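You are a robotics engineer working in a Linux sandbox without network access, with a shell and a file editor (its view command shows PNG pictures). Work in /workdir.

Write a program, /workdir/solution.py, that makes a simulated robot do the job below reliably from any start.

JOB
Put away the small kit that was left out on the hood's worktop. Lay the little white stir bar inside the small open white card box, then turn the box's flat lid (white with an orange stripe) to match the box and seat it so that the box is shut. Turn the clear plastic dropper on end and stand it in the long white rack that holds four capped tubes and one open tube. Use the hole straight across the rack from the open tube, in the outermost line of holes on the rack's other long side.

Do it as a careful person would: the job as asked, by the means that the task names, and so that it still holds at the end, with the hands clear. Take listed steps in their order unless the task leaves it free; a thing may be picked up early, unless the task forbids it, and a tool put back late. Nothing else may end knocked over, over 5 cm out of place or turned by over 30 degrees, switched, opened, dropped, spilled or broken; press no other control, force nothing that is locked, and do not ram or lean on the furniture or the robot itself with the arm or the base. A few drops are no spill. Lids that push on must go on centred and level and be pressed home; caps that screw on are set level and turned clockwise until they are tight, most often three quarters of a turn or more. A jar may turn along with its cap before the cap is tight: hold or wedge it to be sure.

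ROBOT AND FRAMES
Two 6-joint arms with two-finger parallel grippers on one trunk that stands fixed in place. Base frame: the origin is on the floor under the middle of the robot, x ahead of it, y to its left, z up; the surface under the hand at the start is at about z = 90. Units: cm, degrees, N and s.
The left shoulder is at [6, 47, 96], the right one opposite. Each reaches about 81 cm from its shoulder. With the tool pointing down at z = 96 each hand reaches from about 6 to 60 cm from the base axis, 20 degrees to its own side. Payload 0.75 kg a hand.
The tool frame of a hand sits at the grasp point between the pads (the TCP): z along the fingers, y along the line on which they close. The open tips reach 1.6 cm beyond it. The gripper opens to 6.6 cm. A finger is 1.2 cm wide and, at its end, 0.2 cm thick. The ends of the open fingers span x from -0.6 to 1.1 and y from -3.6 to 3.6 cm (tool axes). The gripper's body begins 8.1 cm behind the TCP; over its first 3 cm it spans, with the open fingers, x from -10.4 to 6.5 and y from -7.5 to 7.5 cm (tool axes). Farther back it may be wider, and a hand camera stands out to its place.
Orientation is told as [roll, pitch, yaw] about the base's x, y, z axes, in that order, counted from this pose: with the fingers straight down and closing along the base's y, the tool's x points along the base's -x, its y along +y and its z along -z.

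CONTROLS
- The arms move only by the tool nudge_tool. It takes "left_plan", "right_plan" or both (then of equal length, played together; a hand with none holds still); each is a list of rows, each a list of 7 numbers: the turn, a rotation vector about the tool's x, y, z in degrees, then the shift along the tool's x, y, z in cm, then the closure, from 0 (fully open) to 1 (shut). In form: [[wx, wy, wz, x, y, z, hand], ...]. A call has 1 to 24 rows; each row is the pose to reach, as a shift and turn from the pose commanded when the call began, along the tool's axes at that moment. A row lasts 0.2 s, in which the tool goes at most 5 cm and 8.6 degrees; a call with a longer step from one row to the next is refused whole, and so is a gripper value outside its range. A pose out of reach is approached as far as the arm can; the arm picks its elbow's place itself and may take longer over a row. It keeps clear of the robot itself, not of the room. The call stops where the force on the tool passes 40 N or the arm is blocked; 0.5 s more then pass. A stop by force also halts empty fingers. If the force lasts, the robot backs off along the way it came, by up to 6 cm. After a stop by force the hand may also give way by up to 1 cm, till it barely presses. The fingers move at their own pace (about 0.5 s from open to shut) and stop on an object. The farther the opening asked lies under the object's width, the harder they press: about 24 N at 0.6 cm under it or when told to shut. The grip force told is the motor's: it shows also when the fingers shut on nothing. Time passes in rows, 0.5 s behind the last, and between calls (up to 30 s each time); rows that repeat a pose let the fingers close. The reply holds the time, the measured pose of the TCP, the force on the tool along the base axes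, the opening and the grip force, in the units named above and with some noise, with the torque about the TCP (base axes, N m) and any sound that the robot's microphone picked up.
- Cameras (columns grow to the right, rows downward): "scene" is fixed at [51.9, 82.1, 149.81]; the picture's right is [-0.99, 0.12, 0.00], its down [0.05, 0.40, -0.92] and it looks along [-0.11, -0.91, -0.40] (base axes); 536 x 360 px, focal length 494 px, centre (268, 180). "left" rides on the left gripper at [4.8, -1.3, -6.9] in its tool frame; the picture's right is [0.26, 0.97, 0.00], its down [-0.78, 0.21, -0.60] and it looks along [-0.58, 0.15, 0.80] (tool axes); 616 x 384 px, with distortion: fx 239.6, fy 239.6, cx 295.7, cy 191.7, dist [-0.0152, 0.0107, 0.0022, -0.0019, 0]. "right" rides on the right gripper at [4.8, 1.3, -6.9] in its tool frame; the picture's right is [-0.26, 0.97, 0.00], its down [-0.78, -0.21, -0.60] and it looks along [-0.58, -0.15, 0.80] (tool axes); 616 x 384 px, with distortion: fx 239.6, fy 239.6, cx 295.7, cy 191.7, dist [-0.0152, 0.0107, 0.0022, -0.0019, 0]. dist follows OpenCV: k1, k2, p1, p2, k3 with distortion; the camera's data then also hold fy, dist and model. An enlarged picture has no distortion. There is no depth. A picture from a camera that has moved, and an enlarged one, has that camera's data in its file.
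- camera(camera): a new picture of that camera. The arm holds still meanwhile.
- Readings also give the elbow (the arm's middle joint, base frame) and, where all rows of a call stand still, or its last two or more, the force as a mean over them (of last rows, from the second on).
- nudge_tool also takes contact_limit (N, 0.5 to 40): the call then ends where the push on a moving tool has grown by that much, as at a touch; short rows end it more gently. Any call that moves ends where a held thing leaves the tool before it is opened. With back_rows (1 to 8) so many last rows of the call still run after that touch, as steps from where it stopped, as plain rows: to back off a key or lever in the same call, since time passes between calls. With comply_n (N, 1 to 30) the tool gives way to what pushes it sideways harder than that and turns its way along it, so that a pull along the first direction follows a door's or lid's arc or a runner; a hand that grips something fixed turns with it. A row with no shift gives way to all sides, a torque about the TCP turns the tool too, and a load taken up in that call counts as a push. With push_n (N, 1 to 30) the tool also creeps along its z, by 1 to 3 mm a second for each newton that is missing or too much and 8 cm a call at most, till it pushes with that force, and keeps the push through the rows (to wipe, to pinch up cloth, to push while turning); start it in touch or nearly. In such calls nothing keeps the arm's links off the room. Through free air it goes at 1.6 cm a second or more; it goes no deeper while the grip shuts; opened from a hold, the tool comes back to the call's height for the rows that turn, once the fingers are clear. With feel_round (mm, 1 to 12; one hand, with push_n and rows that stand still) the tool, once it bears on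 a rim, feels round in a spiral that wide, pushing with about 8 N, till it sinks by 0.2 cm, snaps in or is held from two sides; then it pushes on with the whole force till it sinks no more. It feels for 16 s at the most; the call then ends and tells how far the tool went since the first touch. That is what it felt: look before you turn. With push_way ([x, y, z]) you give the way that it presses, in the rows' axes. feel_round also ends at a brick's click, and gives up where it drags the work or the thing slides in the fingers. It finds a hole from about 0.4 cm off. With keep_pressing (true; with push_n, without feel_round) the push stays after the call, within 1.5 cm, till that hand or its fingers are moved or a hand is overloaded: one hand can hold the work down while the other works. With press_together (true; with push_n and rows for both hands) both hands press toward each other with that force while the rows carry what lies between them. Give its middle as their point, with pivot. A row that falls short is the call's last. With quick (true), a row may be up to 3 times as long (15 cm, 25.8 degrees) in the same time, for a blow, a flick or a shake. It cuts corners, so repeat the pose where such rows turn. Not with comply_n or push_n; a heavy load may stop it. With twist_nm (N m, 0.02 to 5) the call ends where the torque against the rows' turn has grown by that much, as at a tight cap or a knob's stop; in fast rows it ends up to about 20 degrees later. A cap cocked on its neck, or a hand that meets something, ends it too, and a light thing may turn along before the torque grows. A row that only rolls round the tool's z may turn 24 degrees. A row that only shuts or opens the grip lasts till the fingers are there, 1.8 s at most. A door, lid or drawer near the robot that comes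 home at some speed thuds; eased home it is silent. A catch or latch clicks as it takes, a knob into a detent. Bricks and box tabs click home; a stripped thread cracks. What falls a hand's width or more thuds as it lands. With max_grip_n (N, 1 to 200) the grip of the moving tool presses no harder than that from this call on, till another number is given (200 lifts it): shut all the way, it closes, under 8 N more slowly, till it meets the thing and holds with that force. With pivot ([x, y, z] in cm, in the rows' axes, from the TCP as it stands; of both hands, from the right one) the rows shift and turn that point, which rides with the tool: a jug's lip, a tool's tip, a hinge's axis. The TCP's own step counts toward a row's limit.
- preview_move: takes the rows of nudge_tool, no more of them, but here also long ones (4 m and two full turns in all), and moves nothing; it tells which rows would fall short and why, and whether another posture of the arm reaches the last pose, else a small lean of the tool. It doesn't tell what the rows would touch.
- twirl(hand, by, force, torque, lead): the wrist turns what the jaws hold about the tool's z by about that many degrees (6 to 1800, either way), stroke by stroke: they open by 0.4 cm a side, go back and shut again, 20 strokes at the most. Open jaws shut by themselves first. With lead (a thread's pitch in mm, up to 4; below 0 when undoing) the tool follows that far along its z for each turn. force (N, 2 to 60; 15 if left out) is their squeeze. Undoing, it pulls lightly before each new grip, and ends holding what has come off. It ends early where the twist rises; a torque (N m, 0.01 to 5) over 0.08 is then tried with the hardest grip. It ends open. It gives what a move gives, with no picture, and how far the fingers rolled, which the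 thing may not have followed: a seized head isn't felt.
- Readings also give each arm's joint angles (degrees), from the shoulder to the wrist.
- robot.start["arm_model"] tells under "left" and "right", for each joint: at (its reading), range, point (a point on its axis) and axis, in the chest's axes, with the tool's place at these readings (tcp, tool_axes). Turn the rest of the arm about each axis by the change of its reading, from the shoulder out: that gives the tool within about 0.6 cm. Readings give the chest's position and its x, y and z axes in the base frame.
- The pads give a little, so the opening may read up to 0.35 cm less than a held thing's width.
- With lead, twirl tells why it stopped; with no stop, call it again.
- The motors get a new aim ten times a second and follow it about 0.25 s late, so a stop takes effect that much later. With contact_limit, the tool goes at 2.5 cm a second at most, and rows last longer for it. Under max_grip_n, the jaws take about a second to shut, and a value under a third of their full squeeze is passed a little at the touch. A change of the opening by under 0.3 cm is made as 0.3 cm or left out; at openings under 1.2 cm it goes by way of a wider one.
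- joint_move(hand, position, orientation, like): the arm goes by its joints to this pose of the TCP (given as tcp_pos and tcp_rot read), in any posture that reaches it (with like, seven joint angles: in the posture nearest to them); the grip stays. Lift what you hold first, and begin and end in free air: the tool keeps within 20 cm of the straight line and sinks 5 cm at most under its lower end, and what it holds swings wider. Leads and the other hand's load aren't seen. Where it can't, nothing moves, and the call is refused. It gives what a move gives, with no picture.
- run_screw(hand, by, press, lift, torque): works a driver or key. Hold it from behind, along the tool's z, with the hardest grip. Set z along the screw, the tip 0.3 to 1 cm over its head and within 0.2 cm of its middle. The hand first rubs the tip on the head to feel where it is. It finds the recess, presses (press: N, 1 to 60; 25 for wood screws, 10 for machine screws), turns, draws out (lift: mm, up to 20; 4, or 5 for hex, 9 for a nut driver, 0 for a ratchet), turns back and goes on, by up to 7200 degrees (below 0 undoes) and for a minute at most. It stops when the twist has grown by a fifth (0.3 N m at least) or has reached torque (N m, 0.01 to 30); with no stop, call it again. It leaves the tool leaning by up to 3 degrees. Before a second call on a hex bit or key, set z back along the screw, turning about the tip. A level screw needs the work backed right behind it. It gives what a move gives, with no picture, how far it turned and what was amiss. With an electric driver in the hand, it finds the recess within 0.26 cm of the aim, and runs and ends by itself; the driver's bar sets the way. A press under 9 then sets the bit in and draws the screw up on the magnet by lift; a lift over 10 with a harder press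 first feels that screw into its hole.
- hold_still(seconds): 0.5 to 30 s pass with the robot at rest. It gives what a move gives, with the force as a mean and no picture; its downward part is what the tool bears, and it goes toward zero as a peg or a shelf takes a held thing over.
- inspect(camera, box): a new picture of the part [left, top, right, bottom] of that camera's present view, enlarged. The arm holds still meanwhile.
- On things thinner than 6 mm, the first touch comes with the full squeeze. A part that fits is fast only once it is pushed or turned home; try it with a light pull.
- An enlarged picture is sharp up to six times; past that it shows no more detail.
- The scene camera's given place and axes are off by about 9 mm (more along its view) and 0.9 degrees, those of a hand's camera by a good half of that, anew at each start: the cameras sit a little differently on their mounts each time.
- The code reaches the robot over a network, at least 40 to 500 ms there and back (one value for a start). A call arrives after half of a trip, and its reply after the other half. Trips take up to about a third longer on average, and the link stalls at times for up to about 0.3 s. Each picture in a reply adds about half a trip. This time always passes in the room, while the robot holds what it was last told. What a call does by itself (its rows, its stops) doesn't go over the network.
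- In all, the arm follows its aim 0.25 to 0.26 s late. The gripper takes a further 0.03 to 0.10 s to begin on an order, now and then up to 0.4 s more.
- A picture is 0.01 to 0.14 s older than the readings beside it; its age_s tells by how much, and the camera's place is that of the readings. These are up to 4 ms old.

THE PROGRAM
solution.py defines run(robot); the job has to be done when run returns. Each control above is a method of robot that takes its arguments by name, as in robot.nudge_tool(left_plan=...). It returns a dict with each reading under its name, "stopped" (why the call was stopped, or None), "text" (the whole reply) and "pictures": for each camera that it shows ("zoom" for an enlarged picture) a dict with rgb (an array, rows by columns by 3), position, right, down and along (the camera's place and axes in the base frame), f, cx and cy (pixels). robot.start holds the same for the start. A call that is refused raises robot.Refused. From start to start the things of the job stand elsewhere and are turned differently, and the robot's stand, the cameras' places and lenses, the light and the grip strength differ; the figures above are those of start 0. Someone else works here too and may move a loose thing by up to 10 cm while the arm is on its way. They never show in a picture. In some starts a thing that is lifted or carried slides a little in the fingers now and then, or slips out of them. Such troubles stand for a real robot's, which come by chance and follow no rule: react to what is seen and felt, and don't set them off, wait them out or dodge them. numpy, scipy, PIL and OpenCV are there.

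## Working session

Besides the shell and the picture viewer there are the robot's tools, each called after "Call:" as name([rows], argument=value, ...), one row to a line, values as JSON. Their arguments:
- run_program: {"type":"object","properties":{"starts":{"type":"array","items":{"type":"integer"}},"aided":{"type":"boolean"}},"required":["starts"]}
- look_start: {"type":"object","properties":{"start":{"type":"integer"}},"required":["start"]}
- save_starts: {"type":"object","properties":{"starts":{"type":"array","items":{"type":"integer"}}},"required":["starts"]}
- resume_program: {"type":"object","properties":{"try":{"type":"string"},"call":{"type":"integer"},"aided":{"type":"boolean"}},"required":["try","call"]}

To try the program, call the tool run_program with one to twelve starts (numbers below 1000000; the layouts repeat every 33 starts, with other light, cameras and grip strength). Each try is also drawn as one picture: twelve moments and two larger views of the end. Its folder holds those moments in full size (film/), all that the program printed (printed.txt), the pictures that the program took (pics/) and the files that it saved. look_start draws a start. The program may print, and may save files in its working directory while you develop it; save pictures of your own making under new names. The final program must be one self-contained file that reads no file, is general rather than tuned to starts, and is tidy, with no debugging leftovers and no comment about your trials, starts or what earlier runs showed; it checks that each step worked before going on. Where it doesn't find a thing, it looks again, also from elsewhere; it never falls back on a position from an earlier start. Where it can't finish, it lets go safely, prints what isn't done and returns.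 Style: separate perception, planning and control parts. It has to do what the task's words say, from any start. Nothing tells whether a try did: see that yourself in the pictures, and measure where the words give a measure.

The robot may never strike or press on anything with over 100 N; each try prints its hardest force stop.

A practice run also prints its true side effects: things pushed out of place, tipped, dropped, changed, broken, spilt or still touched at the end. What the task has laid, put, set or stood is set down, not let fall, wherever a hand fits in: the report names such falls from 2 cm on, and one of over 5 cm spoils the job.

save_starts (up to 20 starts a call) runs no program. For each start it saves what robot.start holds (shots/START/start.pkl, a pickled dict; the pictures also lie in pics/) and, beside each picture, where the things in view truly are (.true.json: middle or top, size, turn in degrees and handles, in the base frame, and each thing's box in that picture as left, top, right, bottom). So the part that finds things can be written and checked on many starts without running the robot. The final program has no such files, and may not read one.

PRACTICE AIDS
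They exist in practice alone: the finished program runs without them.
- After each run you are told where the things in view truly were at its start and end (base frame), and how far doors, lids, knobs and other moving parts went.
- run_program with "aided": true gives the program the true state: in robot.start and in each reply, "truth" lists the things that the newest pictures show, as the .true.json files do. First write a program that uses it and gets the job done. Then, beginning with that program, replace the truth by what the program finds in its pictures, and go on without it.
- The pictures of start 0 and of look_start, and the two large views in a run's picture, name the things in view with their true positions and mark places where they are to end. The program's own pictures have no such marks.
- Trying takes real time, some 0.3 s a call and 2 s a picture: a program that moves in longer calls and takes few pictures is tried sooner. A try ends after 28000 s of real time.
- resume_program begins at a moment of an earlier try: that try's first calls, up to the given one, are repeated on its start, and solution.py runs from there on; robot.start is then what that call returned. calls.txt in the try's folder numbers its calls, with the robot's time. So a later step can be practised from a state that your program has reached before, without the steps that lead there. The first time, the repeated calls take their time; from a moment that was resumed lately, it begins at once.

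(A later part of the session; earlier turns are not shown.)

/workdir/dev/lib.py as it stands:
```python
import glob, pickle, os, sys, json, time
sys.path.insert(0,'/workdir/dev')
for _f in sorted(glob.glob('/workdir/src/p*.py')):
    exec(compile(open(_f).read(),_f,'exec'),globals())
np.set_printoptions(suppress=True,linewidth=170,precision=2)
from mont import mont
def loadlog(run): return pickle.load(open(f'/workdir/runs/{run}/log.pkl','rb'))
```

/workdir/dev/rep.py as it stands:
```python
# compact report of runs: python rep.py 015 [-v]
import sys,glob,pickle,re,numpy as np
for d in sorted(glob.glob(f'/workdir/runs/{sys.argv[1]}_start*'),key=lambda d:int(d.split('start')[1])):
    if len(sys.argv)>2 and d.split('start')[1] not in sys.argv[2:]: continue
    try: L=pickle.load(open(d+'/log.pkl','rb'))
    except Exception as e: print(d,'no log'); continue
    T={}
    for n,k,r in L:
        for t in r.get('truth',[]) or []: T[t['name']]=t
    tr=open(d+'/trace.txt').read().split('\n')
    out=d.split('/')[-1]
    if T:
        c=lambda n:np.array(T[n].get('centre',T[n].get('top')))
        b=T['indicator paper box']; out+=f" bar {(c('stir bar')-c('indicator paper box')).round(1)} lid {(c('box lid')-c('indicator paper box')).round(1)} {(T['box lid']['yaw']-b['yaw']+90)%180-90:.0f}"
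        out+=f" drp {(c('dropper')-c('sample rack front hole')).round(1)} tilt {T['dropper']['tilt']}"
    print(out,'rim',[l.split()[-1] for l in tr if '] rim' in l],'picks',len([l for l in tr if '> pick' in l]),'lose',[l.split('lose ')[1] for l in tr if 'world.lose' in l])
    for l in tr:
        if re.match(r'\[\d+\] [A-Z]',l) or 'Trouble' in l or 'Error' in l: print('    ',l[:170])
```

Call:
run_program(starts=[6,8,12,13,15,17,18,19,20,21,22,23], aided=true)

```text
start 6: the program ran to its end; ended at 416 s after 122 calls; force stops 0; side effects: none; picture: runs/019_start6/film.png
truly, at the start (base frame, cm): stir bar middle [36.1, -11.3, 90.5], turned 89.0 degrees; indicator paper box middle [48.3, -15.3, 91.3], turned 101.0 degrees; dropper middle [55.0, -13.0, 90.7], turned -90.0 degrees; sample rack front hole top [65.2, -16.5, 90.5], turned -92.0 degrees; heat knob middle [37.9, -31.5, 96.6], turned to 0.0 degrees (shut 0.0, open 270.0); thermometer middle [49.8, -36.4, 116.6], turned -135.0 degrees; large flask middle [49.8, -36.0, 110.1], turned -104.0 degrees; stir knob middle [37.9, -41.0, 96.6], turned to 90.0 degrees (shut 0.0, open 270.0); hotplate stirrer middle [46.3, -36.2, 115.0], turned -90.0 degrees; box lid middle [43.0, -5.0, 90.1], turned -90.0 degrees; small beaker middle [65.0, 41.0, 93.6], turned -125.0 degrees; teaspoon middle [63.5, 60.5, 90.7], turned -84.0 degrees; battery balance tare key middle [70.1, 49.1, 93.6], slid to -0.0 (shut 0.0, open 0.2); rubber stopper middle [66.0, 17.0, 103.7], turned -60.0 degrees; medium beaker middle [68.0, 73.0, 94.8], turned -62.0 degrees; mixer cup middle [77.0, 30.0, 100.0], slid to -0.0 (shut 0.0, open 0.4)
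truly, at the end (base frame, cm): stir bar middle [36.1, -11.3, 90.5], turned 89.0 degrees; indicator paper box middle [48.3, -15.3, 91.3], turned 101.0 degrees; dropper middle [55.0, -13.0, 90.7], turned -90.0 degrees; large flask middle [49.8, -36.0, 110.1], turned -104.0 degrees; thermometer middle [49.8, -36.4, 116.6], turned -135.0 degrees; heat knob middle [37.9, -31.5, 96.6], turned to 0.0 degrees (shut 0.0, open 270.0); hotplate stirrer middle [46.3, -36.2, 115.0], turned -90.0 degrees; tube cap middle [70.8, -22.4, 99.9], turned -70.0 degrees; tube cap middle [70.8, -20.5, 99.9], turned -105.0 degrees; tube cap middle [70.7, -24.3, 99.9], turned -115.0 degrees; tube cap middle [70.9, -18.6, 99.9], turned -120.0 degrees; sample tube middle [70.9, -18.6, 95.3], turned -120.0 degrees; stir knob middle [37.9, -41.0, 96.6], turned to 90.0 degrees (shut 0.0, open 270.0); blank tube middle [70.9, -16.7, 94.5], turned -90.0 degrees; box lid middle [43.0, -5.0, 90.1], turned -90.0 degrees; sample rack middle [68.1, -15.7, 92.6], turned -92.0 degrees
truly, parts that move: heat knob turns from 0 (shut) to 270 (open) degrees: 0 at the start, 0 to 0 on the way, 0 at the end; stir knob turns from 0 (shut) to 270 (open) degrees: 90 at the start, 90 to 90 on the way, 90 at the end; battery balance tare key slides from 0 (shut) to 2 (open) mm: -0 at the start, -0 to -0 on the way, -0 at the end; mixer cup slides from 0 (shut) to 4 (open) mm: -0 at the start, -0 to -0 on the way, -0 at the end
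Traceback (most recent call last):
  File "solution.py", line 2146, in run
    try: _run(_L)
         ~~~~^^^^
  File "solution.py", line 2106, in run
    job.attempt(step)
    ~~~~~~~~~~~^^^^^^
  File "solution.py", line 2099, in attempt
    raise Trouble("it failed again and again")
<run_path>.Trouble: it failed again and again

[74] Trying again: the box was not found.
[111] Trying again: the box was not found.
[117] Trying again: no grip takes the stir bar to its place.
[119] Trying again: no grip takes the stir bar to its place.
[121] Trying again: no grip takes the stir bar to its place.
[122] Traceback (most recent call last):
  File "solution.py", line 2146, in run
    try: _run(_L)
         ~~~~^^^^
  File "solution.py", line 2106,  cpu 138s calls 123

start 8: the program ran to its end; ended at 444 s after 271 calls; force stops 0; side effects: none; picture: runs/019_start8/film.png
truly, at the start (base frame, cm): stir bar middle [41.8, -8.4, 90.5], turned 148.0 degrees; indicator paper box middle [46.2, 9.4, 91.3], turned -3.0 degrees; dropper middle [48.9, -1.9, 90.7], turned -93.0 degrees; sample rack front hole top [60.2, -1.5, 90.5], turned -92.0 degrees; heat knob middle [32.9, -16.5, 96.6], turned to 0.0 degrees (shut 0.0, open 270.0); large flask middle [44.8, -21.0, 110.1], turned -104.0 degrees; rubber stopper middle [61.0, 32.0, 103.7], turned -60.0 degrees; thermometer middle [44.8, -21.4, 116.6], turned -135.0 degrees; stir knob middle [32.9, -26.0, 96.6], turned to 90.0 degrees (shut 0.0, open 270.0); hotplate stirrer middle [41.3, -21.2, 115.0], turned -90.0 degrees; box lid middle [38.0, 10.0, 90.1], turned -90.0 degrees; small flask middle [61.0, 32.0, 96.8], turned -60.0 degrees; hotplate power switch middle [39.9, -29.3, 92.9], turned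 to 11.0 degrees (shut -11.0, open 11.0); mixer switch middle [65.1, 42.6, 92.9], turned to -11.0 degrees (shut -11.0, open 11.0); mixer cup middle [72.0, 45.0, 100.0], slid to -0.0 (shut 0.0, open 0.4); sample rack middle [63.1, -0.7, 92.6], turned -92.0 degrees
truly, at the end (base frame, cm): indicator paper box middle [46.4, 7.6, 91.3], turned 15.0 degrees; dropper middle [60.9, -1.0, 98.3], turned -139.0 degrees; sample rack front hole top [60.5, -1.4, 90.5], turned -92.0 degrees; stir knob middle [32.9, -26.0, 96.6], turned to 90.0 degrees (shut 0.0, open 270.0); heat knob middle [32.9, -16.5, 96.6], turned to 0.0 degrees (shut 0.0, open 270.0); hotplate power switch middle [39.9, -29.3, 92.9], turned to 11.0 degrees (shut -11.0, open 11.0); large flask middle [44.8, -21.0, 110.1], turned -104.0 degrees; thermometer middle [44.8, -21.4, 116.6], turned -135.0 degrees; hotplate stirrer middle [41.3, -21.2, 115.0], turned -90.0 degrees
truly, parts that move: heat knob turns from 0 (shut) to 270 (open) degrees: 0 at the start, 0 to 0 on the way, 0 at the end; stir knob turns from 0 (shut) to 270 (open) degrees: 90 at the start, 90 to 90 on the way, 90 at the end; hotplate power switch turns from -11 (shut) to 11 (open) degrees: 11 at the start, 11 to 11 on the way, 11 at the end; mixer switch turns from -11 (shut) to 11 (open) degrees: -11 at the start, -11 to -11 on the way, -11 at the end; mixer cup slides from 0 (shut) to 4 (open) mm: -0 at the start, -0 to -0 on the way, -0 at the end
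 cpu 60s calls 272

start 12: the program ran to its end; ended at 369 s after 231 calls; force stops 0; side effects: none; picture: runs/019_start12/film.png
truly, at the start (base frame, cm): stir bar middle [41.3, -9.5, 90.5], turned -126.0 degrees; indicator paper box middle [47.0, -2.6, 91.3], turned 23.0 degrees; dropper middle [55.0, -3.0, 90.7], turned -90.0 degrees; sample rack front hole top [65.2, -6.5, 90.5], turned -92.0 degrees; heat knob middle [37.9, -21.5, 96.6], turned to 0.0 degrees (shut 0.0, open 270.0); large flask middle [49.8, -26.0, 110.1], turned -104.0 degrees; stir knob middle [37.9, -31.0, 96.6], turned to 90.0 degrees (shut 0.0, open 270.0); thermometer middle [49.8, -26.4, 116.6], turned -135.0 degrees; hotplate stirrer middle [46.3, -26.2, 115.0], turned -90.0 degrees; box lid middle [43.0, 5.0, 90.1], turned -90.0 degrees; tube cap middle [70.7, -14.3, 99.9], turned -115.0 degrees; tube cap middle [70.8, -12.4, 99.9], turned -70.0 degrees; tube cap middle [70.8, -10.5, 99.9], turned -105.0 degrees; tube cap middle [70.9, -8.6, 99.9], turned -120.0 degrees; rubber stopper middle [66.0, 27.0, 103.7], turned -60.0 degrees; sample tube middle [70.7, -14.3, 95.3], turned -115.0 degrees
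truly, at the end (base frame, cm): indicator paper box middle [47.1, -2.6, 91.3], turned 23.0 degrees; dropper middle [66.0, -5.9, 98.3], turned -134.0 degrees; sample rack front hole top [65.6, -6.4, 90.5], turned -91.0 degrees; stir knob middle [37.9, -31.0, 96.6], turned to 90.0 degrees (shut 0.0, open 270.0); heat knob middle [37.9, -21.5, 96.6], turned to 0.0 degrees (shut 0.0, open 270.0); hotplate power switch middle [44.9, -34.3, 92.9], turned to 11.0 degrees (shut -11.0, open 11.0); large flask middle [49.8, -26.0, 110.1], turned -104.0 degrees; thermometer middle [49.8, -26.4, 116.6], turned -135.0 degrees; hotplate stirrer middle [46.3, -26.2, 115.0], turned -90.0 degrees; funnel adaptor middle [46.2, -64.3, 107.9], turned -131.0 degrees; filter flask middle [46.9, -63.6, 99.6], turned -131.0 degrees; retort stand middle [47.9, -61.5, 121.0], turned -90.0 degrees
truly, parts that move: heat knob turns from 0 (shut) to 270 (open) degrees: 0 at the start, 0 to 0 on the way, 0 at the end; stir knob turns from 0 (shut) to 270 (open) degrees: 90 at the start, 90 to 90 on the way, 90 at the end; hotplate power switch turns from -11 (shut) to 11 (open) degrees: 11 at the start, 11 to 11 on the way, 11 at the end
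 cpu 39s calls 232

start 13: the program ran to its end; ended at 345 s after 220 calls; force stops 0; side effects: none; picture: runs/019_start13/film.png
truly, at the start (base frame, cm): stir bar middle [36.2, -18.4, 90.5], turned 49.0 degrees; indicator paper box middle [32.1, -4.5, 91.3], turned -90.0 degrees; dropper middle [46.2, -10.9, 90.7], turned 100.0 degrees; sample rack front hole top [60.2, -16.5, 90.5], turned -92.0 degrees; heat knob middle [32.9, -31.5, 96.6], turned to 0.0 degrees (shut 0.0, open 270.0); large flask middle [44.8, -36.0, 110.1], turned -104.0 degrees; thermometer middle [44.8, -36.4, 116.6], turned -135.0 degrees; stir knob middle [32.9, -41.0, 96.6], turned to 90.0 degrees (shut 0.0, open 270.0); hotplate stirrer middle [41.3, -36.2, 115.0], turned -90.0 degrees; box lid middle [38.0, -5.0, 90.1], turned -90.0 degrees; small beaker middle [60.0, 41.0, 93.6], turned -125.0 degrees; teaspoon middle [58.5, 60.5, 90.7], turned -84.0 degrees; battery balance tare key middle [65.1, 49.1, 93.6], slid to -0.0 (shut 0.0, open 0.2); mixer switch middle [65.1, 27.6, 92.9], turned to -11.0 degrees (shut -11.0, open 11.0); rubber stopper middle [61.0, 17.0, 103.7], turned -60.0 degrees; mixer cup middle [72.0, 30.0, 100.0], slid to -0.0 (shut 0.0, open 0.4)
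truly, at the end (base frame, cm): indicator paper box middle [32.3, -2.5, 91.3], turned -91.0 degrees; dropper middle [60.9, -15.8, 98.3], turned -150.0 degrees; sample rack front hole top [60.5, -16.4, 90.5], turned -92.0 degrees; stir knob middle [32.9, -41.0, 96.6], turned to 90.0 degrees (shut 0.0, open 270.0); heat knob middle [32.9, -31.5, 96.6], turned to 0.0 degrees (shut 0.0, open 270.0); large flask middle [44.8, -36.0, 110.1], turned -104.0 degrees; thermometer middle [44.8, -36.4, 116.6], turned -135.0 degrees; hotplate stirrer middle [41.3, -36.2, 115.0], turned -90.0 degrees; stand clamp jaw middle [42.7, -72.4, 110.9], turned to 0.3 degrees (shut 0.0, open 55.0); funnel adaptor middle [41.2, -74.3, 107.9], turned -131.0 degrees; filter flask middle [41.9, -73.6, 99.6], turned -131.0 degrees; retort stand middle [42.9, -71.5, 121.0], turned -90.0 degrees
truly, parts that move: heat knob turns from 0 (shut) to 270 (open) degrees: 0 at the start, 0 to 0 on the way, 0 at the end; stir knob turns from 0 (shut) to 270 (open) degrees: 90 at the start, 90 to 90 on the way, 90 at the end; battery balance tare key slides from 0 (shut) to 2 (open) mm: -0 at the start, -0 to -0 on the way, -0 at the end; mixer switch turns from -11 (shut) to 11 (open) degrees: -11 at the start, -11 to -11 on the way, -11 at the end; mixer cup slides from 0 (shut) to 4 (open) mm: -0 at the start, -0 to -0 on the way, -0 at the end; stand clamp jaw turns from 0 (shut) to 55 (open) degrees: 0.3 at the start, 0.3 to 0.3 on the way, 0.3 at the end
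 cpu 44s calls 221

start 15: the program ran to its end; ended at 385 s after 211 calls; force stops 0; side effects: none; picture: runs/019_start15/film.png
truly, at the start (base frame, cm): stir bar middle [47.0, -15.8, 90.5], turned -29.0 degrees; indicator paper box middle [41.8, -9.0, 91.3], turned -149.0 degrees; dropper middle [55.5, -10.4, 90.7], turned -81.0 degrees; sample rack front hole top [65.2, -11.5, 90.5], turned -92.0 degrees; heat knob middle [37.9, -26.5, 96.6], turned to 0.0 degrees (shut 0.0, open 270.0); large flask middle [49.8, -31.0, 110.1], turned -104.0 degrees; stir knob middle [37.9, -36.0, 96.6], turned to 90.0 degrees (shut 0.0, open 270.0); thermometer middle [49.8, -31.4, 116.6], turned -135.0 degrees; hotplate stirrer middle [46.3, -31.2, 115.0], turned -90.0 degrees; box lid middle [43.0, 0.0, 90.1], turned -90.0 degrees; small beaker middle [65.0, 46.0, 93.6], turned -125.0 degrees; teaspoon middle [63.5, 65.5, 90.7], turned -84.0 degrees; battery balance tare key middle [70.1, 54.1, 93.6], slid to -0.0 (shut 0.0, open 0.2); rubber stopper middle [66.0, 22.0, 103.7], turned -60.0 degrees; mixer switch middle [70.1, 32.6, 92.9], turned to -11.0 degrees (shut -11.0, open 11.0); small flask middle [66.0, 22.0, 96.8], turned -60.0 degrees
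truly, at the end (base frame, cm): indicator paper box middle [41.8, -9.1, 91.3], turned -150.0 degrees; dropper middle [65.9, -10.9, 98.3], turned -138.0 degrees; sample rack front hole top [65.5, -11.5, 90.5], turned -92.0 degrees; heat knob middle [37.9, -26.5, 96.6], turned to 0.0 degrees (shut 0.0, open 270.0); large flask middle [49.8, -31.0, 110.1], turned -104.0 degrees; thermometer middle [49.8, -31.4, 116.6], turned -135.0 degrees; hotplate stirrer middle [46.3, -31.2, 115.0], turned -90.0 degrees
truly, parts that move: heat knob turns from 0 (shut) to 270 (open) degrees: 0 at the start, 0 to 0 on the way, 0 at the end; stir knob turns from 0 (shut) to 270 (open) degrees: 90 at the start, 90 to 90 on the way, 90 at the end; battery balance tare key slides from 0 (shut) to 2 (open) mm: -0 at the start, -0 to -0 on the way, -0 at the end; mixer switch turns from -11 (shut) to 11 (open) degrees: -11 at the start, -11 to -11 on the way, -11 at the end
 cpu 39s calls 212

start 17: the program ran to its end; ended at 313 s after 183 calls; force stops 0; side effects: none; picture: runs/019_start17/film.png
truly, at the start (base frame, cm): stir bar middle [39.3, -28.8, 90.5], turned 96.0 degrees; indicator paper box middle [49.0, -24.5, 91.3], turned -82.0 degrees; dropper middle [55.0, -18.0, 90.7], turned -90.0 degrees; sample rack front hole top [65.2, -21.5, 90.5], turned -92.0 degrees; thermometer middle [49.8, -41.4, 116.6], turned -135.0 degrees; large flask middle [49.8, -41.0, 110.1], turned -104.0 degrees; heat knob middle [37.9, -36.5, 96.6], turned to 0.0 degrees (shut 0.0, open 270.0); stir knob middle [37.9, -46.0, 96.6], turned to 90.0 degrees (shut 0.0, open 270.0); hotplate stirrer middle [46.3, -41.2, 115.0], turned -90.0 degrees; box lid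 middle [43.0, -10.0, 90.1], turned -90.0 degrees; tube cap middle [70.7, -29.3, 99.9], turned -115.0 degrees; tube cap middle [70.8, -27.4, 99.9], turned -70.0 degrees; tube cap middle [70.8, -25.5, 99.9], turned -105.0 degrees; teaspoon middle [63.5, 55.5, 90.7], turned -84.0 degrees; tube cap middle [70.9, -23.6, 99.9], turned -120.0 degrees; small beaker middle [65.0, 36.0, 93.6], turned -125.0 degrees
truly, at the end (base frame, cm): indicator paper box middle [49.1, -24.5, 91.3], turned -82.0 degrees; dropper middle [66.0, -20.8, 98.3], turned -147.0 degrees; heat knob middle [37.9, -36.5, 96.6], turned to 0.0 degrees (shut 0.0, open 270.0); stir knob middle [37.9, -46.0, 96.6], turned to 90.0 degrees (shut 0.0, open 270.0); large flask middle [49.8, -41.0, 110.1], turned -104.0 degrees; thermometer middle [49.8, -41.4, 116.6], turned -135.0 degrees; hotplate stirrer middle [46.3, -41.2, 115.0], turned -90.0 degrees; box lid middle [49.1, -24.5, 92.9], turned -83.0 degrees
truly, parts that move: heat knob turns from 0 (shut) to 270 (open) degrees: 0 at the start, 0 to 0 on the way, 0 at the end; stir knob turns from 0 (shut) to 270 (open) degrees: 90 at the start, 90 to 90 on the way, 90 at the end
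 cpu 34s calls 184

start 18: the program ran to its end; ended at 436 s after 233 calls; force stops 0; side effects: none; picture: runs/019_start18/film.png
truly, at the start (base frame, cm): stir bar middle [47.8, -10.7, 90.5], turned 63.0 degrees; indicator paper box middle [37.4, -2.7, 91.4], turned 68.0 degrees; dropper middle [54.8, 4.6, 90.7], turned 100.0 degrees; sample rack front hole top [65.2, -6.5, 90.5], turned -92.0 degrees; funnel clamp middle [43.7, -67.1, 111.0], turned -131.0 degrees; funnel adaptor middle [46.2, -64.3, 107.9], turned -131.0 degrees; filter funnel middle [46.5, -63.7, 118.7], turned -104.0 degrees; filter flask middle [46.9, -63.6, 99.6], turned -131.0 degrees; spare hose middle [38.1, -81.2, 89.1]; box lid middle [43.0, 5.0, 90.1], turned -90.0 degrees; retort stand middle [47.9, -61.5, 121.0], turned -90.0 degrees; pliers middle [42.4, -89.0, 90.7], turned 178.0 degrees; pliers handle middle [41.3, -91.7, 90.6], turned to 0.0 degrees (shut 0.0, open 24.0); heat knob middle [37.9, -21.5, 96.6], turned to 0.0 degrees (shut 0.0, open 270.0); white wipe middle [44.2, -98.6, 90.1], its own corners [[38.6, -95.9, 90.1], [38.9, -95.9, 90.2], [49.8, -96.2, 90.2], [49.5, -96.2, 90.1]], 55% lying open; wash bottle middle [56.4, -95.7, 95.6], turned -172.0 degrees
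truly, at the end (base frame, cm): indicator paper box middle [37.4, -2.8, 91.4], turned 70.0 degrees; dropper middle [66.0, -5.6, 98.3], turned -156.0 degrees; sample rack front hole top [65.6, -6.3, 90.5], turned -92.0 degrees; stir knob middle [37.9, -31.0, 96.6], turned to 90.0 degrees (shut 0.0, open 270.0); heat knob middle [37.9, -21.5, 96.6], turned to 0.0 degrees (shut 0.0, open 270.0); hotplate power switch middle [44.9, -34.3, 92.9], turned to 11.0 degrees (shut -11.0, open 11.0); large flask middle [49.9, -26.0, 110.1], turned -104.0 degrees; thermometer middle [49.8, -26.4, 116.6], turned -3.0 degrees; hotplate stirrer middle [46.3, -26.2, 115.0], turned -90.0 degrees; filter funnel middle [46.5, -63.7, 118.7], turned -104.0 degrees
truly, parts that move: pliers handle turns from 0 (shut) to 24 (open) degrees: 0 at the start, 0 to 0 on the way, 0 at the end; heat knob turns from 0 (shut) to 270 (open) degrees: 0 at the start, 0 to 0 on the way, 0 at the end; stir knob turns from 0 (shut) to 270 (open) degrees: 90 at the start, 90 to 90 on the way, 90 at the end; hotplate power switch turns from -11 (shut) to 11 (open) degrees: 11 at the start, 11 to 11 on the way, 11 at the end
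 cpu 41s calls 234

start 19: the program ran to its end; ended at 596 s after 236 calls; force stops 0; side effects: none; picture: runs/019_start19/film.png
truly, at the start (base frame, cm): stir bar middle [45.1, -23.0, 90.5], turned -12.0 degrees; indicator paper box middle [37.4, -14.8, 91.4], turned 118.0 degrees; dropper middle [53.7, -10.8, 90.7], turned 76.0 degrees; sample rack front hole top [65.2, -16.5, 90.5], turned -92.0 degrees; heat knob middle [37.9, -31.5, 96.6], turned to 0.0 degrees (shut 0.0, open 270.0); thermometer middle [49.8, -36.4, 116.6], turned -135.0 degrees; large flask middle [49.8, -36.0, 110.1], turned -104.0 degrees; stir knob middle [37.9, -41.0, 96.6], turned to 90.0 degrees (shut 0.0, open 270.0); hotplate stirrer middle [46.3, -36.2, 115.0], turned -90.0 degrees; box lid middle [43.0, -5.0, 90.1], turned -90.0 degrees; small beaker middle [65.0, 41.0, 93.6], turned -125.0 degrees; tube cap middle [70.7, -24.3, 99.9], turned -115.0 degrees; tube cap middle [70.8, -22.4, 99.9], turned -70.0 degrees; teaspoon middle [63.5, 60.5, 90.7], turned -84.0 degrees; tube cap middle [70.8, -20.5, 99.9], turned -105.0 degrees; tube cap middle [70.9, -18.6, 99.9], turned -120.0 degrees
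truly, at the end (base frame, cm): stir bar middle [37.4, -14.6, 90.9], turned -62.0 degrees; indicator paper box middle [37.4, -14.8, 91.4], turned 118.0 degrees; dropper middle [53.7, -10.8, 90.7], turned 76.0 degrees; sample rack front hole top [65.2, -16.5, 90.5], turned -92.0 degrees; thermometer middle [49.8, -36.4, 116.6], turned -135.0 degrees; large flask middle [49.8, -36.0, 110.1], turned -104.0 degrees; heat knob middle [37.9, -31.5, 96.6], turned to 0.0 degrees (shut 0.0, open 270.0); box lid middle [37.6, -15.0, 93.0], turned -61.0 degrees; tube cap middle [70.9, -18.6, 99.9], turned -120.0 degrees; tube cap middle [70.8, -20.5, 99.9], turned -105.0 degrees; tube cap middle [70.8, -22.4, 99.9], turned -70.0 degrees; tube cap middle [70.7, -24.3, 99.9], turned -115.0 degrees; hotplate stirrer middle [46.3, -36.2, 115.0], turned -90.0 degrees; sample tube middle [70.9, -18.6, 95.3], turned -120.0 degrees; sample tube middle [70.8, -20.5, 95.3], turned -105.0 degrees; sample tube middle [70.8, -22.4, 95.3], turned -70.0 degrees
truly, parts that move: heat knob turns from 0 (shut) to 270 (open) degrees: 0 at the start, 0 to 0 on the way, 0 at the end; stir knob turns from 0 (shut) to 270 (open) degrees: 90 at the start, 90 to 90 on the way, 90 at the end
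Traceback (most recent call last):
  File "solution.py", line 2146, in run
    try: _run(_L)
         ~~~~^^^^
  File "solution.py", line 2106, in run
    job.attempt(step)
    ~~~~~~~~~~~^^^^^^
  File "solution.py", line 2099, in attempt
    raise Trouble("it failed again and again")
<run_path>.Trouble: it failed again and again

[92] Trying again: a move was cut short (stopped in row 14 (right hand): the held thing left the tool; the commanded pose is now the measured one).
[130] Trying again: the lid was not found.
[164] Trying again: the lid was not found.
[200] Trying again: the lid was not found.
[234] Trying again: the lid was not found.
[236] Traceback (most recent call last):
  File "solution.py", line 2146, in run
    try: _run(_L)
         ~~~~^^^^
  File "solution.py", line 2106,  cpu 82s calls 237

start 20: the program ran to its end; ended at 300 s after 186 calls; force stops 0; side effects: none; picture: runs/019_start20/film.png
truly, at the start (base frame, cm): stir bar middle [46.7, -19.6, 90.5], turned -65.0 degrees; indicator paper box middle [40.6, -12.5, 91.3], turned 178.0 degrees; dropper middle [51.9, -16.2, 90.7], turned -76.0 degrees; sample rack front hole top [65.2, -16.5, 90.5], turned -92.0 degrees; heat knob middle [37.9, -31.5, 96.6], turned to 0.0 degrees (shut 0.0, open 270.0); large flask middle [49.8, -36.0, 110.1], turned -104.0 degrees; stir knob middle [37.9, -41.0, 96.6], turned to 90.0 degrees (shut 0.0, open 270.0); thermometer middle [49.8, -36.4, 116.6], turned -135.0 degrees; hotplate stirrer middle [46.3, -36.2, 115.0], turned -90.0 degrees; box lid middle [43.0, -5.0, 90.1], turned -90.0 degrees; small beaker middle [65.0, 41.0, 93.6], turned -125.0 degrees; teaspoon middle [63.5, 60.5, 90.7], turned -84.0 degrees;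 battery balance tare key middle [70.1, 49.1, 93.6], slid to -0.0 (shut 0.0, open 0.2); rubber stopper middle [66.0, 17.0, 103.7], turned -60.0 degrees; medium beaker middle [68.0, 73.0, 94.8], turned -62.0 degrees; mixer cup middle [77.0, 30.0, 100.0], slid to -0.0 (shut 0.0, open 0.4)
truly, at the end (base frame, cm): indicator paper box middle [40.6, -12.4, 91.3], turned 178.0 degrees; dropper middle [65.9, -15.9, 98.3], turned -127.0 degrees; sample rack front hole top [65.5, -16.4, 90.5], turned -92.0 degrees; stir knob middle [37.9, -41.0, 96.6], turned to 90.0 degrees (shut 0.0, open 270.0); heat knob middle [37.9, -31.5, 96.6], turned to 0.0 degrees (shut 0.0, open 270.0); large flask middle [49.8, -36.0, 110.1], turned -104.0 degrees; hotplate power switch middle [44.9, -44.2, 92.9], turned to 11.0 degrees (shut -11.0, open 11.0); thermometer middle [49.8, -36.4, 116.6], turned -135.0 degrees; hotplate stirrer middle [46.3, -36.2, 115.0], turned -90.0 degrees; box lid middle [40.6, -12.4, 92.9], turned -2.0 degrees
truly, parts that move: heat knob turns from 0 (shut) to 270 (open) degrees: 0 at the start, 0 to 0 on the way, 0 at the end; stir knob turns from 0 (shut) to 270 (open) degrees: 90 at the start, 90 to 90 on the way, 90 at the end; battery balance tare key slides from 0 (shut) to 2 (open) mm: -0 at the start, -0 to -0 on the way, -0 at the end; mixer cup slides from 0 (shut) to 4 (open) mm: -0 at the start, -0 to -0 on the way, -0 at the end; hotplate power switch turns from -11 (shut) to 11 (open) degrees: 11 at the start, 11 to 11 on the way, 11 at the end
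 cpu 31s calls 187

start 21: the program ran to its end; ended at 231 s after 111 calls; force stops 0; side effects: none; picture: runs/019_start21/film.png
truly, at the start (base frame, cm): stir bar middle [41.4, -15.2, 90.5], turned -55.0 degrees; indicator paper box middle [56.0, -13.7, 91.3], turned -7.0 degrees; dropper middle [62.1, -12.4, 90.7], turned 90.0 degrees; sample rack front hole top [70.2, -11.5, 90.5], turned -92.0 degrees; heat knob middle [42.9, -26.5, 96.6], turned to 0.0 degrees (shut 0.0, open 270.0); stir knob middle [42.9, -36.0, 96.6], turned to 90.0 degrees (shut 0.0, open 270.0); large flask middle [54.8, -31.0, 110.1], turned -104.0 degrees; hotplate stirrer middle [51.3, -31.2, 115.0], turned -90.0 degrees; box lid middle [48.0, 0.0, 90.1], turned -90.0 degrees; small beaker middle [70.0, 46.0, 93.6], turned -125.0 degrees; teaspoon middle [68.5, 65.5, 90.7], turned -84.0 degrees; battery balance tare key middle [75.1, 54.1, 93.6], slid to -0.0 (shut 0.0, open 0.2); rubber stopper middle [71.0, 22.0, 103.7], turned -60.0 degrees; mixer switch middle [75.1, 32.6, 92.9], turned to -11.0 degrees (shut -11.0, open 11.0); small flask middle [71.0, 22.0, 96.8], turned -60.0 degrees
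truly, at the end (base frame, cm): stir bar middle [55.8, -13.7, 90.9], turned -9.0 degrees; indicator paper box middle [56.0, -13.7, 91.3], turned -8.0 degrees; dropper middle [62.1, -12.4, 90.7], turned 90.0 degrees; sample rack front hole top [70.2, -11.5, 90.5], turned -92.0 degrees; heat knob middle [42.9, -26.5, 96.6], turned to 0.0 degrees (shut 0.0, open 270.0); large flask middle [54.8, -31.0, 110.1], turned -104.0 degrees; hotplate stirrer middle [51.3, -31.2, 115.0], turned -90.0 degrees; stir knob middle [42.9, -36.0, 96.6], turned to 90.0 degrees (shut 0.0, open 270.0); box lid middle [48.4, -3.6, 90.1], turned -42.0 degrees; sample tube middle [75.8, -17.4, 95.3], turned -70.0 degrees; sample tube middle [75.8, -15.5, 95.3], turned -105.0 degrees; sample rack middle [73.1, -10.7, 92.6], turned -92.0 degrees; sample tube middle [75.7, -19.3, 95.3], turned -115.0 degrees; sample tube middle [75.9, -13.6, 95.3], turned -120.0 degrees
truly, parts that move: heat knob turns from 0 (shut) to 270 (open) degrees: 0 at the start, 0 to 0 on the way, 0 at the end; stir knob turns from 0 (shut) to 270 (open) degrees: 90 at the start, 90 to 90 on the way, 90 at the end; battery balance tare key slides from 0 (shut) to 2 (open) mm: -0 at the start, -0 to -0 on the way, -0 at the end; mixer switch turns from -11 (shut) to 11 (open) degrees: -11 at the start, -11 to -11 on the way, -11 at the end
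Traceback (most recent call last):
  File "solution.py", line 2146, in run
    try: _run(_L)
         ~~~~^^^^
  File "solution.py", line 2106, in run
    job.attempt(step)
    ~~~~~~~~~~~^^^^^^
  File "solution.py", line 2099, in attempt
    raise Trouble("it failed again and again")
<run_path>.Trouble: it failed again and again

ove was cut short (stopped in row 15 (right hand): the held thing left the tool; the commanded pose is now the measured one).
[105] Trying again: no grip takes the lid to its place.
[107] Trying again: no grip takes the lid to its place.
[109] Trying again: no grip takes the lid to its place.
[110] Trying again: no grip takes the lid to its place.
[111] Traceback (most recent call last):
  File "solution.py", line 2146, in run
    try: _run(_L)
         ~~~~^^^^
  File "solution.py", line 2106,  cpu 31s calls 112

start 22: the program ran to its end; ended at 713 s after 284 calls; force stops 0; side effects: none; picture: runs/019_start22/film.png
truly, at the start (base frame, cm): stir bar middle [40.6, 1.8, 90.5], turned -60.0 degrees; indicator paper box middle [40.4, -5.8, 91.3], turned 93.0 degrees; dropper middle [47.9, 5.2, 90.7], turned 63.0 degrees; sample rack front hole top [60.2, -1.5, 90.5], turned -92.0 degrees; heat knob middle [32.9, -16.5, 96.6], turned to 0.0 degrees (shut 0.0, open 270.0); rubber stopper middle [61.0, 32.0, 103.7], turned -60.0 degrees; stir knob middle [32.9, -26.0, 96.6], turned to 90.0 degrees (shut 0.0, open 270.0); large flask middle [44.8, -21.0, 110.1], turned -104.0 degrees; thermometer middle [44.8, -21.4, 116.6], turned -135.0 degrees; hotplate stirrer middle [41.3, -21.2, 115.0], turned -90.0 degrees; small flask middle [61.0, 32.0, 96.8], turned -60.0 degrees; box lid middle [38.0, 10.0, 90.1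], turned -90.0 degrees; mixer switch middle [65.1, 42.6, 92.9], turned to -11.0 degrees (shut -11.0, open 11.0); mixer cup middle [72.0, 45.0, 100.0], slid to -0.0 (shut 0.0, open 0.4); tube cap middle [65.9, -3.6, 99.9], turned -120.0 degrees; sample rack middle [63.1, -0.7, 92.6], turned -92.0 degrees
truly, at the end (base frame, cm): stir bar middle [37.3, -7.4, 90.9], turned 111.0 degrees; indicator paper box middle [37.4, -7.7, 91.3], turned 113.0 degrees; dropper middle [47.9, 5.2, 90.7], turned 63.0 degrees; sample rack front hole top [60.2, -1.5, 90.5], turned -92.0 degrees; thermometer middle [44.8, -21.4, 116.6], turned -135.0 degrees; large flask middle [44.8, -21.0, 110.1], turned -104.0 degrees; heat knob middle [32.9, -16.5, 96.6], turned to 0.0 degrees (shut 0.0, open 270.0); box lid middle [30.4, -1.2, 90.2], turned 49.0 degrees; hotplate stirrer middle [41.3, -21.2, 115.0], turned -90.0 degrees; tube cap middle [65.9, -3.6, 99.9], turned -120.0 degrees; tube cap middle [65.8, -5.5, 99.9], turned -105.0 degrees; tube cap middle [65.8, -7.4, 99.9], turned -70.0 degrees; tube cap middle [65.7, -9.3, 99.9], turned -115.0 degrees; sample tube middle [65.9, -3.6, 95.3], turned -120.0 degrees; blank tube middle [65.9, -1.7, 94.5], turned -90.0 degrees; sample rack middle [63.1, -0.7, 92.6], turned -92.0 degrees
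truly, parts that move: heat knob turns from 0 (shut) to 270 (open) degrees: 0 at the start, 0 to 0 on the way, 0 at the end; stir knob turns from 0 (shut) to 270 (open) degrees: 90 at the start, 90 to 90 on the way, 90 at the end; mixer switch turns from -11 (shut) to 11 (open) degrees: -11 at the start, -11 to -11 on the way, -11 at the end; mixer cup slides from 0 (shut) to 4 (open) mm: -0 at the start, -0 to -0 on the way, -0 at the end
Traceback (most recent call last):
  File "solution.py", line 2146, in run
    try: _run(_L)
         ~~~~^^^^
  File "solution.py", line 2106, in run
    job.attempt(step)
    ~~~~~~~~~~~^^^^^^
  File "solution.py", line 2099, in attempt
    raise Trouble("it failed again and again")
<run_path>.Trouble: it failed again and again

e held thing left the tool; the commanded pose is now the measured one).
[185] Trying again: a move was cut short (stopped in row 5 (right hand): the held thing left the tool; the commanded pose is now the measured one).
[221] Trying again: the lid was not found.
[252] Trying again: the lid was not found.
[282] Trying again: the lid was not found.
[284] Traceback (most recent call last):
  File "solution.py", line 2146, in run
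    try: _run(_L)
         ~~~~^^^^
  File "solution.py", line 2106,  cpu 166s calls 285

start 23: the program ran to its end; ended at 384 s after 211 calls; force stops 0; side effects: none; picture: runs/019_start23/film.png
truly, at the start (base frame, cm): stir bar middle [37.5, -17.5, 90.5], turned -7.0 degrees; indicator paper box middle [33.3, -7.3, 91.4], turned -7.0 degrees; dropper middle [46.9, -9.7, 90.7], turned 81.0 degrees; sample rack front hole top [60.2, -11.5, 90.5], turned -92.0 degrees; heat knob middle [32.9, -26.5, 96.6], turned to 0.0 degrees (shut 0.0, open 270.0); large flask middle [44.8, -31.0, 110.1], turned -104.0 degrees; thermometer middle [44.8, -31.4, 116.6], turned -135.0 degrees; stir knob middle [32.9, -36.0, 96.6], turned to 90.0 degrees (shut 0.0, open 270.0); hotplate stirrer middle [41.3, -31.2, 115.0], turned -90.0 degrees; small beaker middle [60.0, 46.0, 93.6], turned -125.0 degrees; box lid middle [38.0, 0.0, 90.1], turned -90.0 degrees; battery balance tare key middle [65.1, 54.1, 93.6], slid to -0.0 (shut 0.0, open 0.2); teaspoon middle [58.5, 65.5, 90.7], turned -84.0 degrees; rubber stopper middle [61.0, 22.0, 103.7], turned -60.0 degrees; mixer switch middle [65.1, 32.6, 92.9], turned to -11.0 degrees (shut -11.0, open 11.0); mixer cup middle [72.0, 35.0, 100.0], slid to -0.0 (shut 0.0, open 0.4)
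truly, at the end (base frame, cm): indicator paper box middle [33.1, -7.2, 91.4], turned -7.0 degrees; dropper middle [60.9, -10.8, 98.3], turned -148.0 degrees; sample rack front hole top [60.5, -11.3, 90.5], turned -92.0 degrees; stir knob middle [32.9, -36.0, 96.6], turned to 90.0 degrees (shut 0.0, open 270.0); heat knob middle [32.9, -26.5, 96.6], turned to 0.0 degrees (shut 0.0, open 270.0); large flask middle [44.8, -31.0, 110.1], turned -104.0 degrees; thermometer middle [44.8, -31.4, 116.6], turned -135.0 degrees; hotplate stirrer middle [41.3, -31.2, 115.0], turned -90.0 degrees; funnel adaptor middle [41.2, -69.3, 107.9], turned -131.0 degrees; box lid middle [33.1, -7.2, 92.9], turned -7.0 degrees; filter funnel middle [41.5, -68.7, 118.7], turned -104.0 degrees; funnel clamp middle [38.7, -72.1, 111.0], turned -131.0 degrees; filter flask middle [41.9, -68.6, 99.6], turned -131.0 degrees
truly, parts that move: heat knob turns from 0 (shut) to 270 (open) degrees: 0 at the start, 0 to 0 on the way, 0 at the end; stir knob turns from 0 (shut) to 270 (open) degrees: 90 at the start, 90 to 90 on the way, 90 at the end; battery balance tare key slides from 0 (shut) to 2 (open) mm: -0 at the start, -0 to -0 on the way, -0 at the end; mixer switch turns from -11 (shut) to 11 (open) degrees: -11 at the start, -11 to -11 on the way, -11 at the end; mixer cup slides from 0 (shut) to 4 (open) mm: -0 at the start, -0 to -0 on the way, -0 at the end
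[111] Trying again: the lid has not taken hold. cpu 37s calls 212
```

```bash
cd /workdir && python dev/rep.py 019 | cut -c1-150 | grep -v "^    .*\(Trouble\|Traceback\|not found\|no grip\)"; cat dev/hand.py | head -30; for s in 19 21 22 23; do echo == $s; grep -n "pick lid" -A16 runs/019_start$s/trace.txt | grep -v observe | cut -d- -f2- | cut -c1-130 | head -22; done
```

```text
019_start6 bar [-12.2   4.   -0.8] lid [-5.3 10.3 -1.2] -11 drp [-10.2   3.5   0.2] tilt 0 rim [] picks 4 lose ['stir bar', 'lid', 'box', 'dropper', '
019_start8 bar [ 0.   0.2 -0.4] lid [0.  0.  1.6] 0 drp [0.4 0.4 7.8] tilt 84 rim ['-0.15226834'] picks 5 lose ['dropper', 'dropper']
019_start12 bar [ 0.3 -0.2 -0.4] lid [0.  0.  1.6] 0 drp [0.4 0.5 7.8] tilt 84 rim ['-0.14984018'] picks 4 lose []
019_start13 bar [-0.1 -0.2 -0.4] lid [0.  0.  1.6] 0 drp [0.4 0.6 7.8] tilt 85 rim ['-0.059346963'] picks 4 lose []
019_start15 bar [-0.1 -0.1 -0.4] lid [0.  0.  1.6] 0 drp [0.4 0.6 7.8] tilt 84 rim ['-0.14913514'] picks 4 lose []
019_start17 bar [ 0.1  0.  -0.4] lid [0.  0.  1.6] -1 drp [0.4 0.6 7.8] tilt 85 rim ['-0.232902'] picks 3 lose []
019_start18 bar [-0.3 -0.5 -0.5] lid [0.  0.  1.5] -2 drp [0.4 0.7 7.8] tilt 86 rim ['0.02140407'] picks 4 lose []
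019_start19 bar [ 0.   0.2 -0.5] lid [ 0.2 -0.2  1.6] 1 drp [-11.5   5.7   0.2] tilt 0 rim [] picks 2 lose ['lid']
     [92] Trying again: a move was cut short (stopped in row 14 (right hand): the held thing left the tool; the commanded pose is now the measured one
019_start20 bar [ 0.   0.  -0.4] lid [0.  0.  1.6] 0 drp [0.4 0.5 7.8] tilt 84 rim ['-0.25481546'] picks 3 lose []
019_start21 bar [-0.2  0.  -0.4] lid [-7.6 10.1 -1.2] -34 drp [-8.1 -0.9  0.2] tilt 0 rim [] picks 6 lose ['lid']
     [98] Trying again: a move was cut short (stopped in row 15 (right hand): the held thing left the tool; the commanded pose is now the measured one
019_start22 bar [-0.1  0.3 -0.4] lid [-7.   6.5 -1.1] -64 drp [-12.3   6.7   0.2] tilt 0 rim [] picks 4 lose ['lid', 'lid']
     [131] Trying again: a move was cut short (stopped in row 8 (right hand): the held thing left the tool; the commanded pose is now the measured one
     [185] Trying again: a move was cut short (stopped in row 5 (right hand): the held thing left the tool; the commanded pose is now the measured one
019_start23 bar [ 0.  -0.1 -0.5] lid [0.  0.  1.5] 0 drp [0.4 0.5 7.8] tilt 85 rim ['0.8291185', '-0.05502234'] picks 3 lose []
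     [111] Trying again: the lid has not taken hold.
# true in-hand motion of loads: python dev/hand.py RUNNO [starts]
from lib import *
import re
NM={'lid':'box lid','box':'indicator paper box','stir bar':'stir bar','dropper':'dropper'}
for d in sorted(glob.glob(f'/workdir/runs/{sys.argv[1]}_start*'),key=lambda d:int(d.split('start')[1])):
    if len(sys.argv)>2 and d.split('start')[1] not in sys.argv[2:]: continue
    L=pickle.load(open(d+'/log.pkl','rb')); N=pickle.load(open(d+'/notes.pkl','rb')); side=N[0]['side']
    tr=open(d+'/trace.txt').read().split('\n'); kin=Kinematics(L[0][2],side); est=Estimate(kin,np.eye(4),np.eye(4)); est.errors=N[-1]['errors']
    ev=[(int(l[1:l.index(']')]),l.split('] ',1)[1]) for l in tr if l.startswith('[')]
    name=None
    for j,(i,t) in enumerate(ev):
        if t.startswith('> pick'): name=[k for k in NM if t[7:].startswith(k)][0]
        if t.startswith('width'):
            end=next((a for a,b in ev[j+1:] if b.startswith(('> let_go','> press','Trying','> pick'))),len(L)-1)
            rows=[];T={}; note=[n for n in N if n['call']<=i and name in n['stays']][-1]; off=None
            for k in range(0,end+1):
                n,_,r=L[k]; T.update({x['name']:x for x in r.get('truth',[]) or []})
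                if k<i or side+'_tcp_pos' not in r or NM[name] not in {x['name'] for x in r.get('truth',[]) or []}: continue
                q=kin.solve(read_pose(r,side)); tool=kin.forward(est.true_joints(q))
                if off is None: off=(np.array(T[NM[name]]['centre'])-note['stays'][name][:3,3])*[1,1,0]
                rows.append((k,apply(inverse(tool),np.array(T[NM[name]]['centre'])-off),r[side+'_width']))
            if not rows: continue
            out=f"{d.split('/')[-1]} {name} [{i}-{end}] {rows[0][1].round(1)} w{rows[0][2]}"
            last=rows[0]
            for r in rows[1:]:
                if np.linalg.norm(r[1]-last[1])>0.3 or abs(r[2]-last[2])>0.15: out+=f" ->{r[0]} {(r[1]-last[1]).round(1)} w{r[2]}"; last=r
            print(out)
== 19
30:[69] > pick lid OnBox
[84] touch 0.02 [-0.09  0.   -0.02 -0.04  0.22  0.01]
[85] width 4.12
[87] held 0.3 0.0 0.0 [ 0.3  -0.01 -0.19 -0.33 -5.22  0.36] [0.61 0.66]
[87] > set_down OnBox
[89] held -0.0 0.0 -6.0 [-0.   -0.   -0.01 -0.19 -0.24 -0.  ] [0.66 0.66]
[92] Trying again: a move was cut short (stopped in row 14 (right hand): the held thing left the tool; the commanded pose is now t
[94]   world.lose lid
[104]   world.put box [ 38.05 -15.55  90.  ] 118.19
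[130] Trying again: the lid was not found.
[164] Trying again: the lid was not found.
[200] Trying again: the lid was not found.
[234] Trying again: the lid was not found.
[236] Traceback (most recent call last):
== 21
30:[75] > pick lid OnBox
[94] touch 0.1 [-0.03 -0.06 -0.1  -0.25  0.04  0.09]
[95] width 4.12
[97] held 0.3 0.0 0.0 [ 0.04 -0.01  0.1  -0.37  0.39 -0.35] [0.56 0.61]
[97] > set_down OnBox
[98] Trying again: a move was cut short (stopped in row 15 (right hand): the held thing left the tool; the commanded pose is now t
[100]   world.lose lid
[105]   world.put lid [48.23 -3.01 90.  ] -43.0
40:[105] > pick lid OnBox
[105] Trying again: no grip takes the lid to its place.
42:[107] > pick lid OnBox
[107] Trying again: no grip takes the lid to its place.
44:[109] > pick lid OnBox
[109] Trying again: no grip takes the lid to its place.
46:[110] > pick lid OnBox
[110] Trying again: no grip takes the lid to its place.
[111] Traceback (most recent call last):
  File "solution.py", line 2146, in run
    try: _run(_L)
         ~~~~^^^^
  File "solution.py", line 2106, in run
    job.attempt(step)
== 22
42:[106] > pick lid OnBox
[126] touch 0.08 [-0.04 -0.02 -0.08 -0.41  0.1  -0.09]
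[127] width 4.11
[129] held 0.3 0.0 0.0 [-0.03  0.   -0.02 -0.52  0.52 -0.19] [0.6 0.6]
[129] > set_down OnBox
[131] Trying again: a move was cut short (stopped in row 8 (right hand): the held thing left the tool; the commanded pose is now t
[133]   world.lose lid
[166]   world.put dropper [49.3   3.37 90.  ] 63.0
[166]   world.put lid [33.52 -0.26 90.  ] 54.0
53:[166] > pick lid OnBox
[183] touch 0.08 [-0.05 -0.04 -0.08 -0.35  0.09 -0.12]
[184] width 4.13
[185] Trying again: a move was cut short (stopped in row 5 (right hand): the held thing left the tool; the commanded pose is now t
[187]   world.lose lid
[210]   world.put dropper [49.84  4.58 90.  ] 62.3
[221]   world.put dropper [49.36  3.5  90.  ] 63.09
[221] Trying again: the lid was not found.
[243]   world.put dropper [49.39  3.5  90.  ] 63.04
[246]   world.put dropper [49.89  4.72 90.  ] 61.97
[252] Trying again: the lid was not found.
[263]   world.put dropper [49.36  3.47 90.  ] 63.07
[266]   world.put dropper [50.08  5.12 90.  ] 61.92
== 23
31:[68] > pick lid OnBox
[83] touch 0.12 [-0.07 -0.04 -0.12 -0.36  0.25  0.12]
[84] width 4.14
[86] held 0.3 0.0 0.0 [ 0.37  0.03 -0.15 -0.16 -3.58 -1.01] [0.54 0.6 ]
[86] > set_down OnBox
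[88] held -0.0 0.0 6.0 [ 0.01  0.01 -0.03 -0.2   0.11 -0.13] [0.62 0.62]
[92] held -0.0 0.3 6.0 [ 0.01  0.    0.   -0.15 -0.12 -0.12] [0.61 0.61]
[102] above [ 0.02  0.02 -0.34  0.04  0.05  0.05]
[105] touch 0.15 [-0.09 -0.11 -0.15 -0.33  0.29  0.11]
[105] > press_home ndarray
[106] pressed [-0.16 -0.15  0.51 -1.06  0.88 -0.08] 4.14 12.7
[109] held -0.3 0.3 -12.0 [-0.54 -0.05 -0.28 -0.14 -1.66  1.2 ] [0.36 0.55]
[111] rim 0.8291185
```

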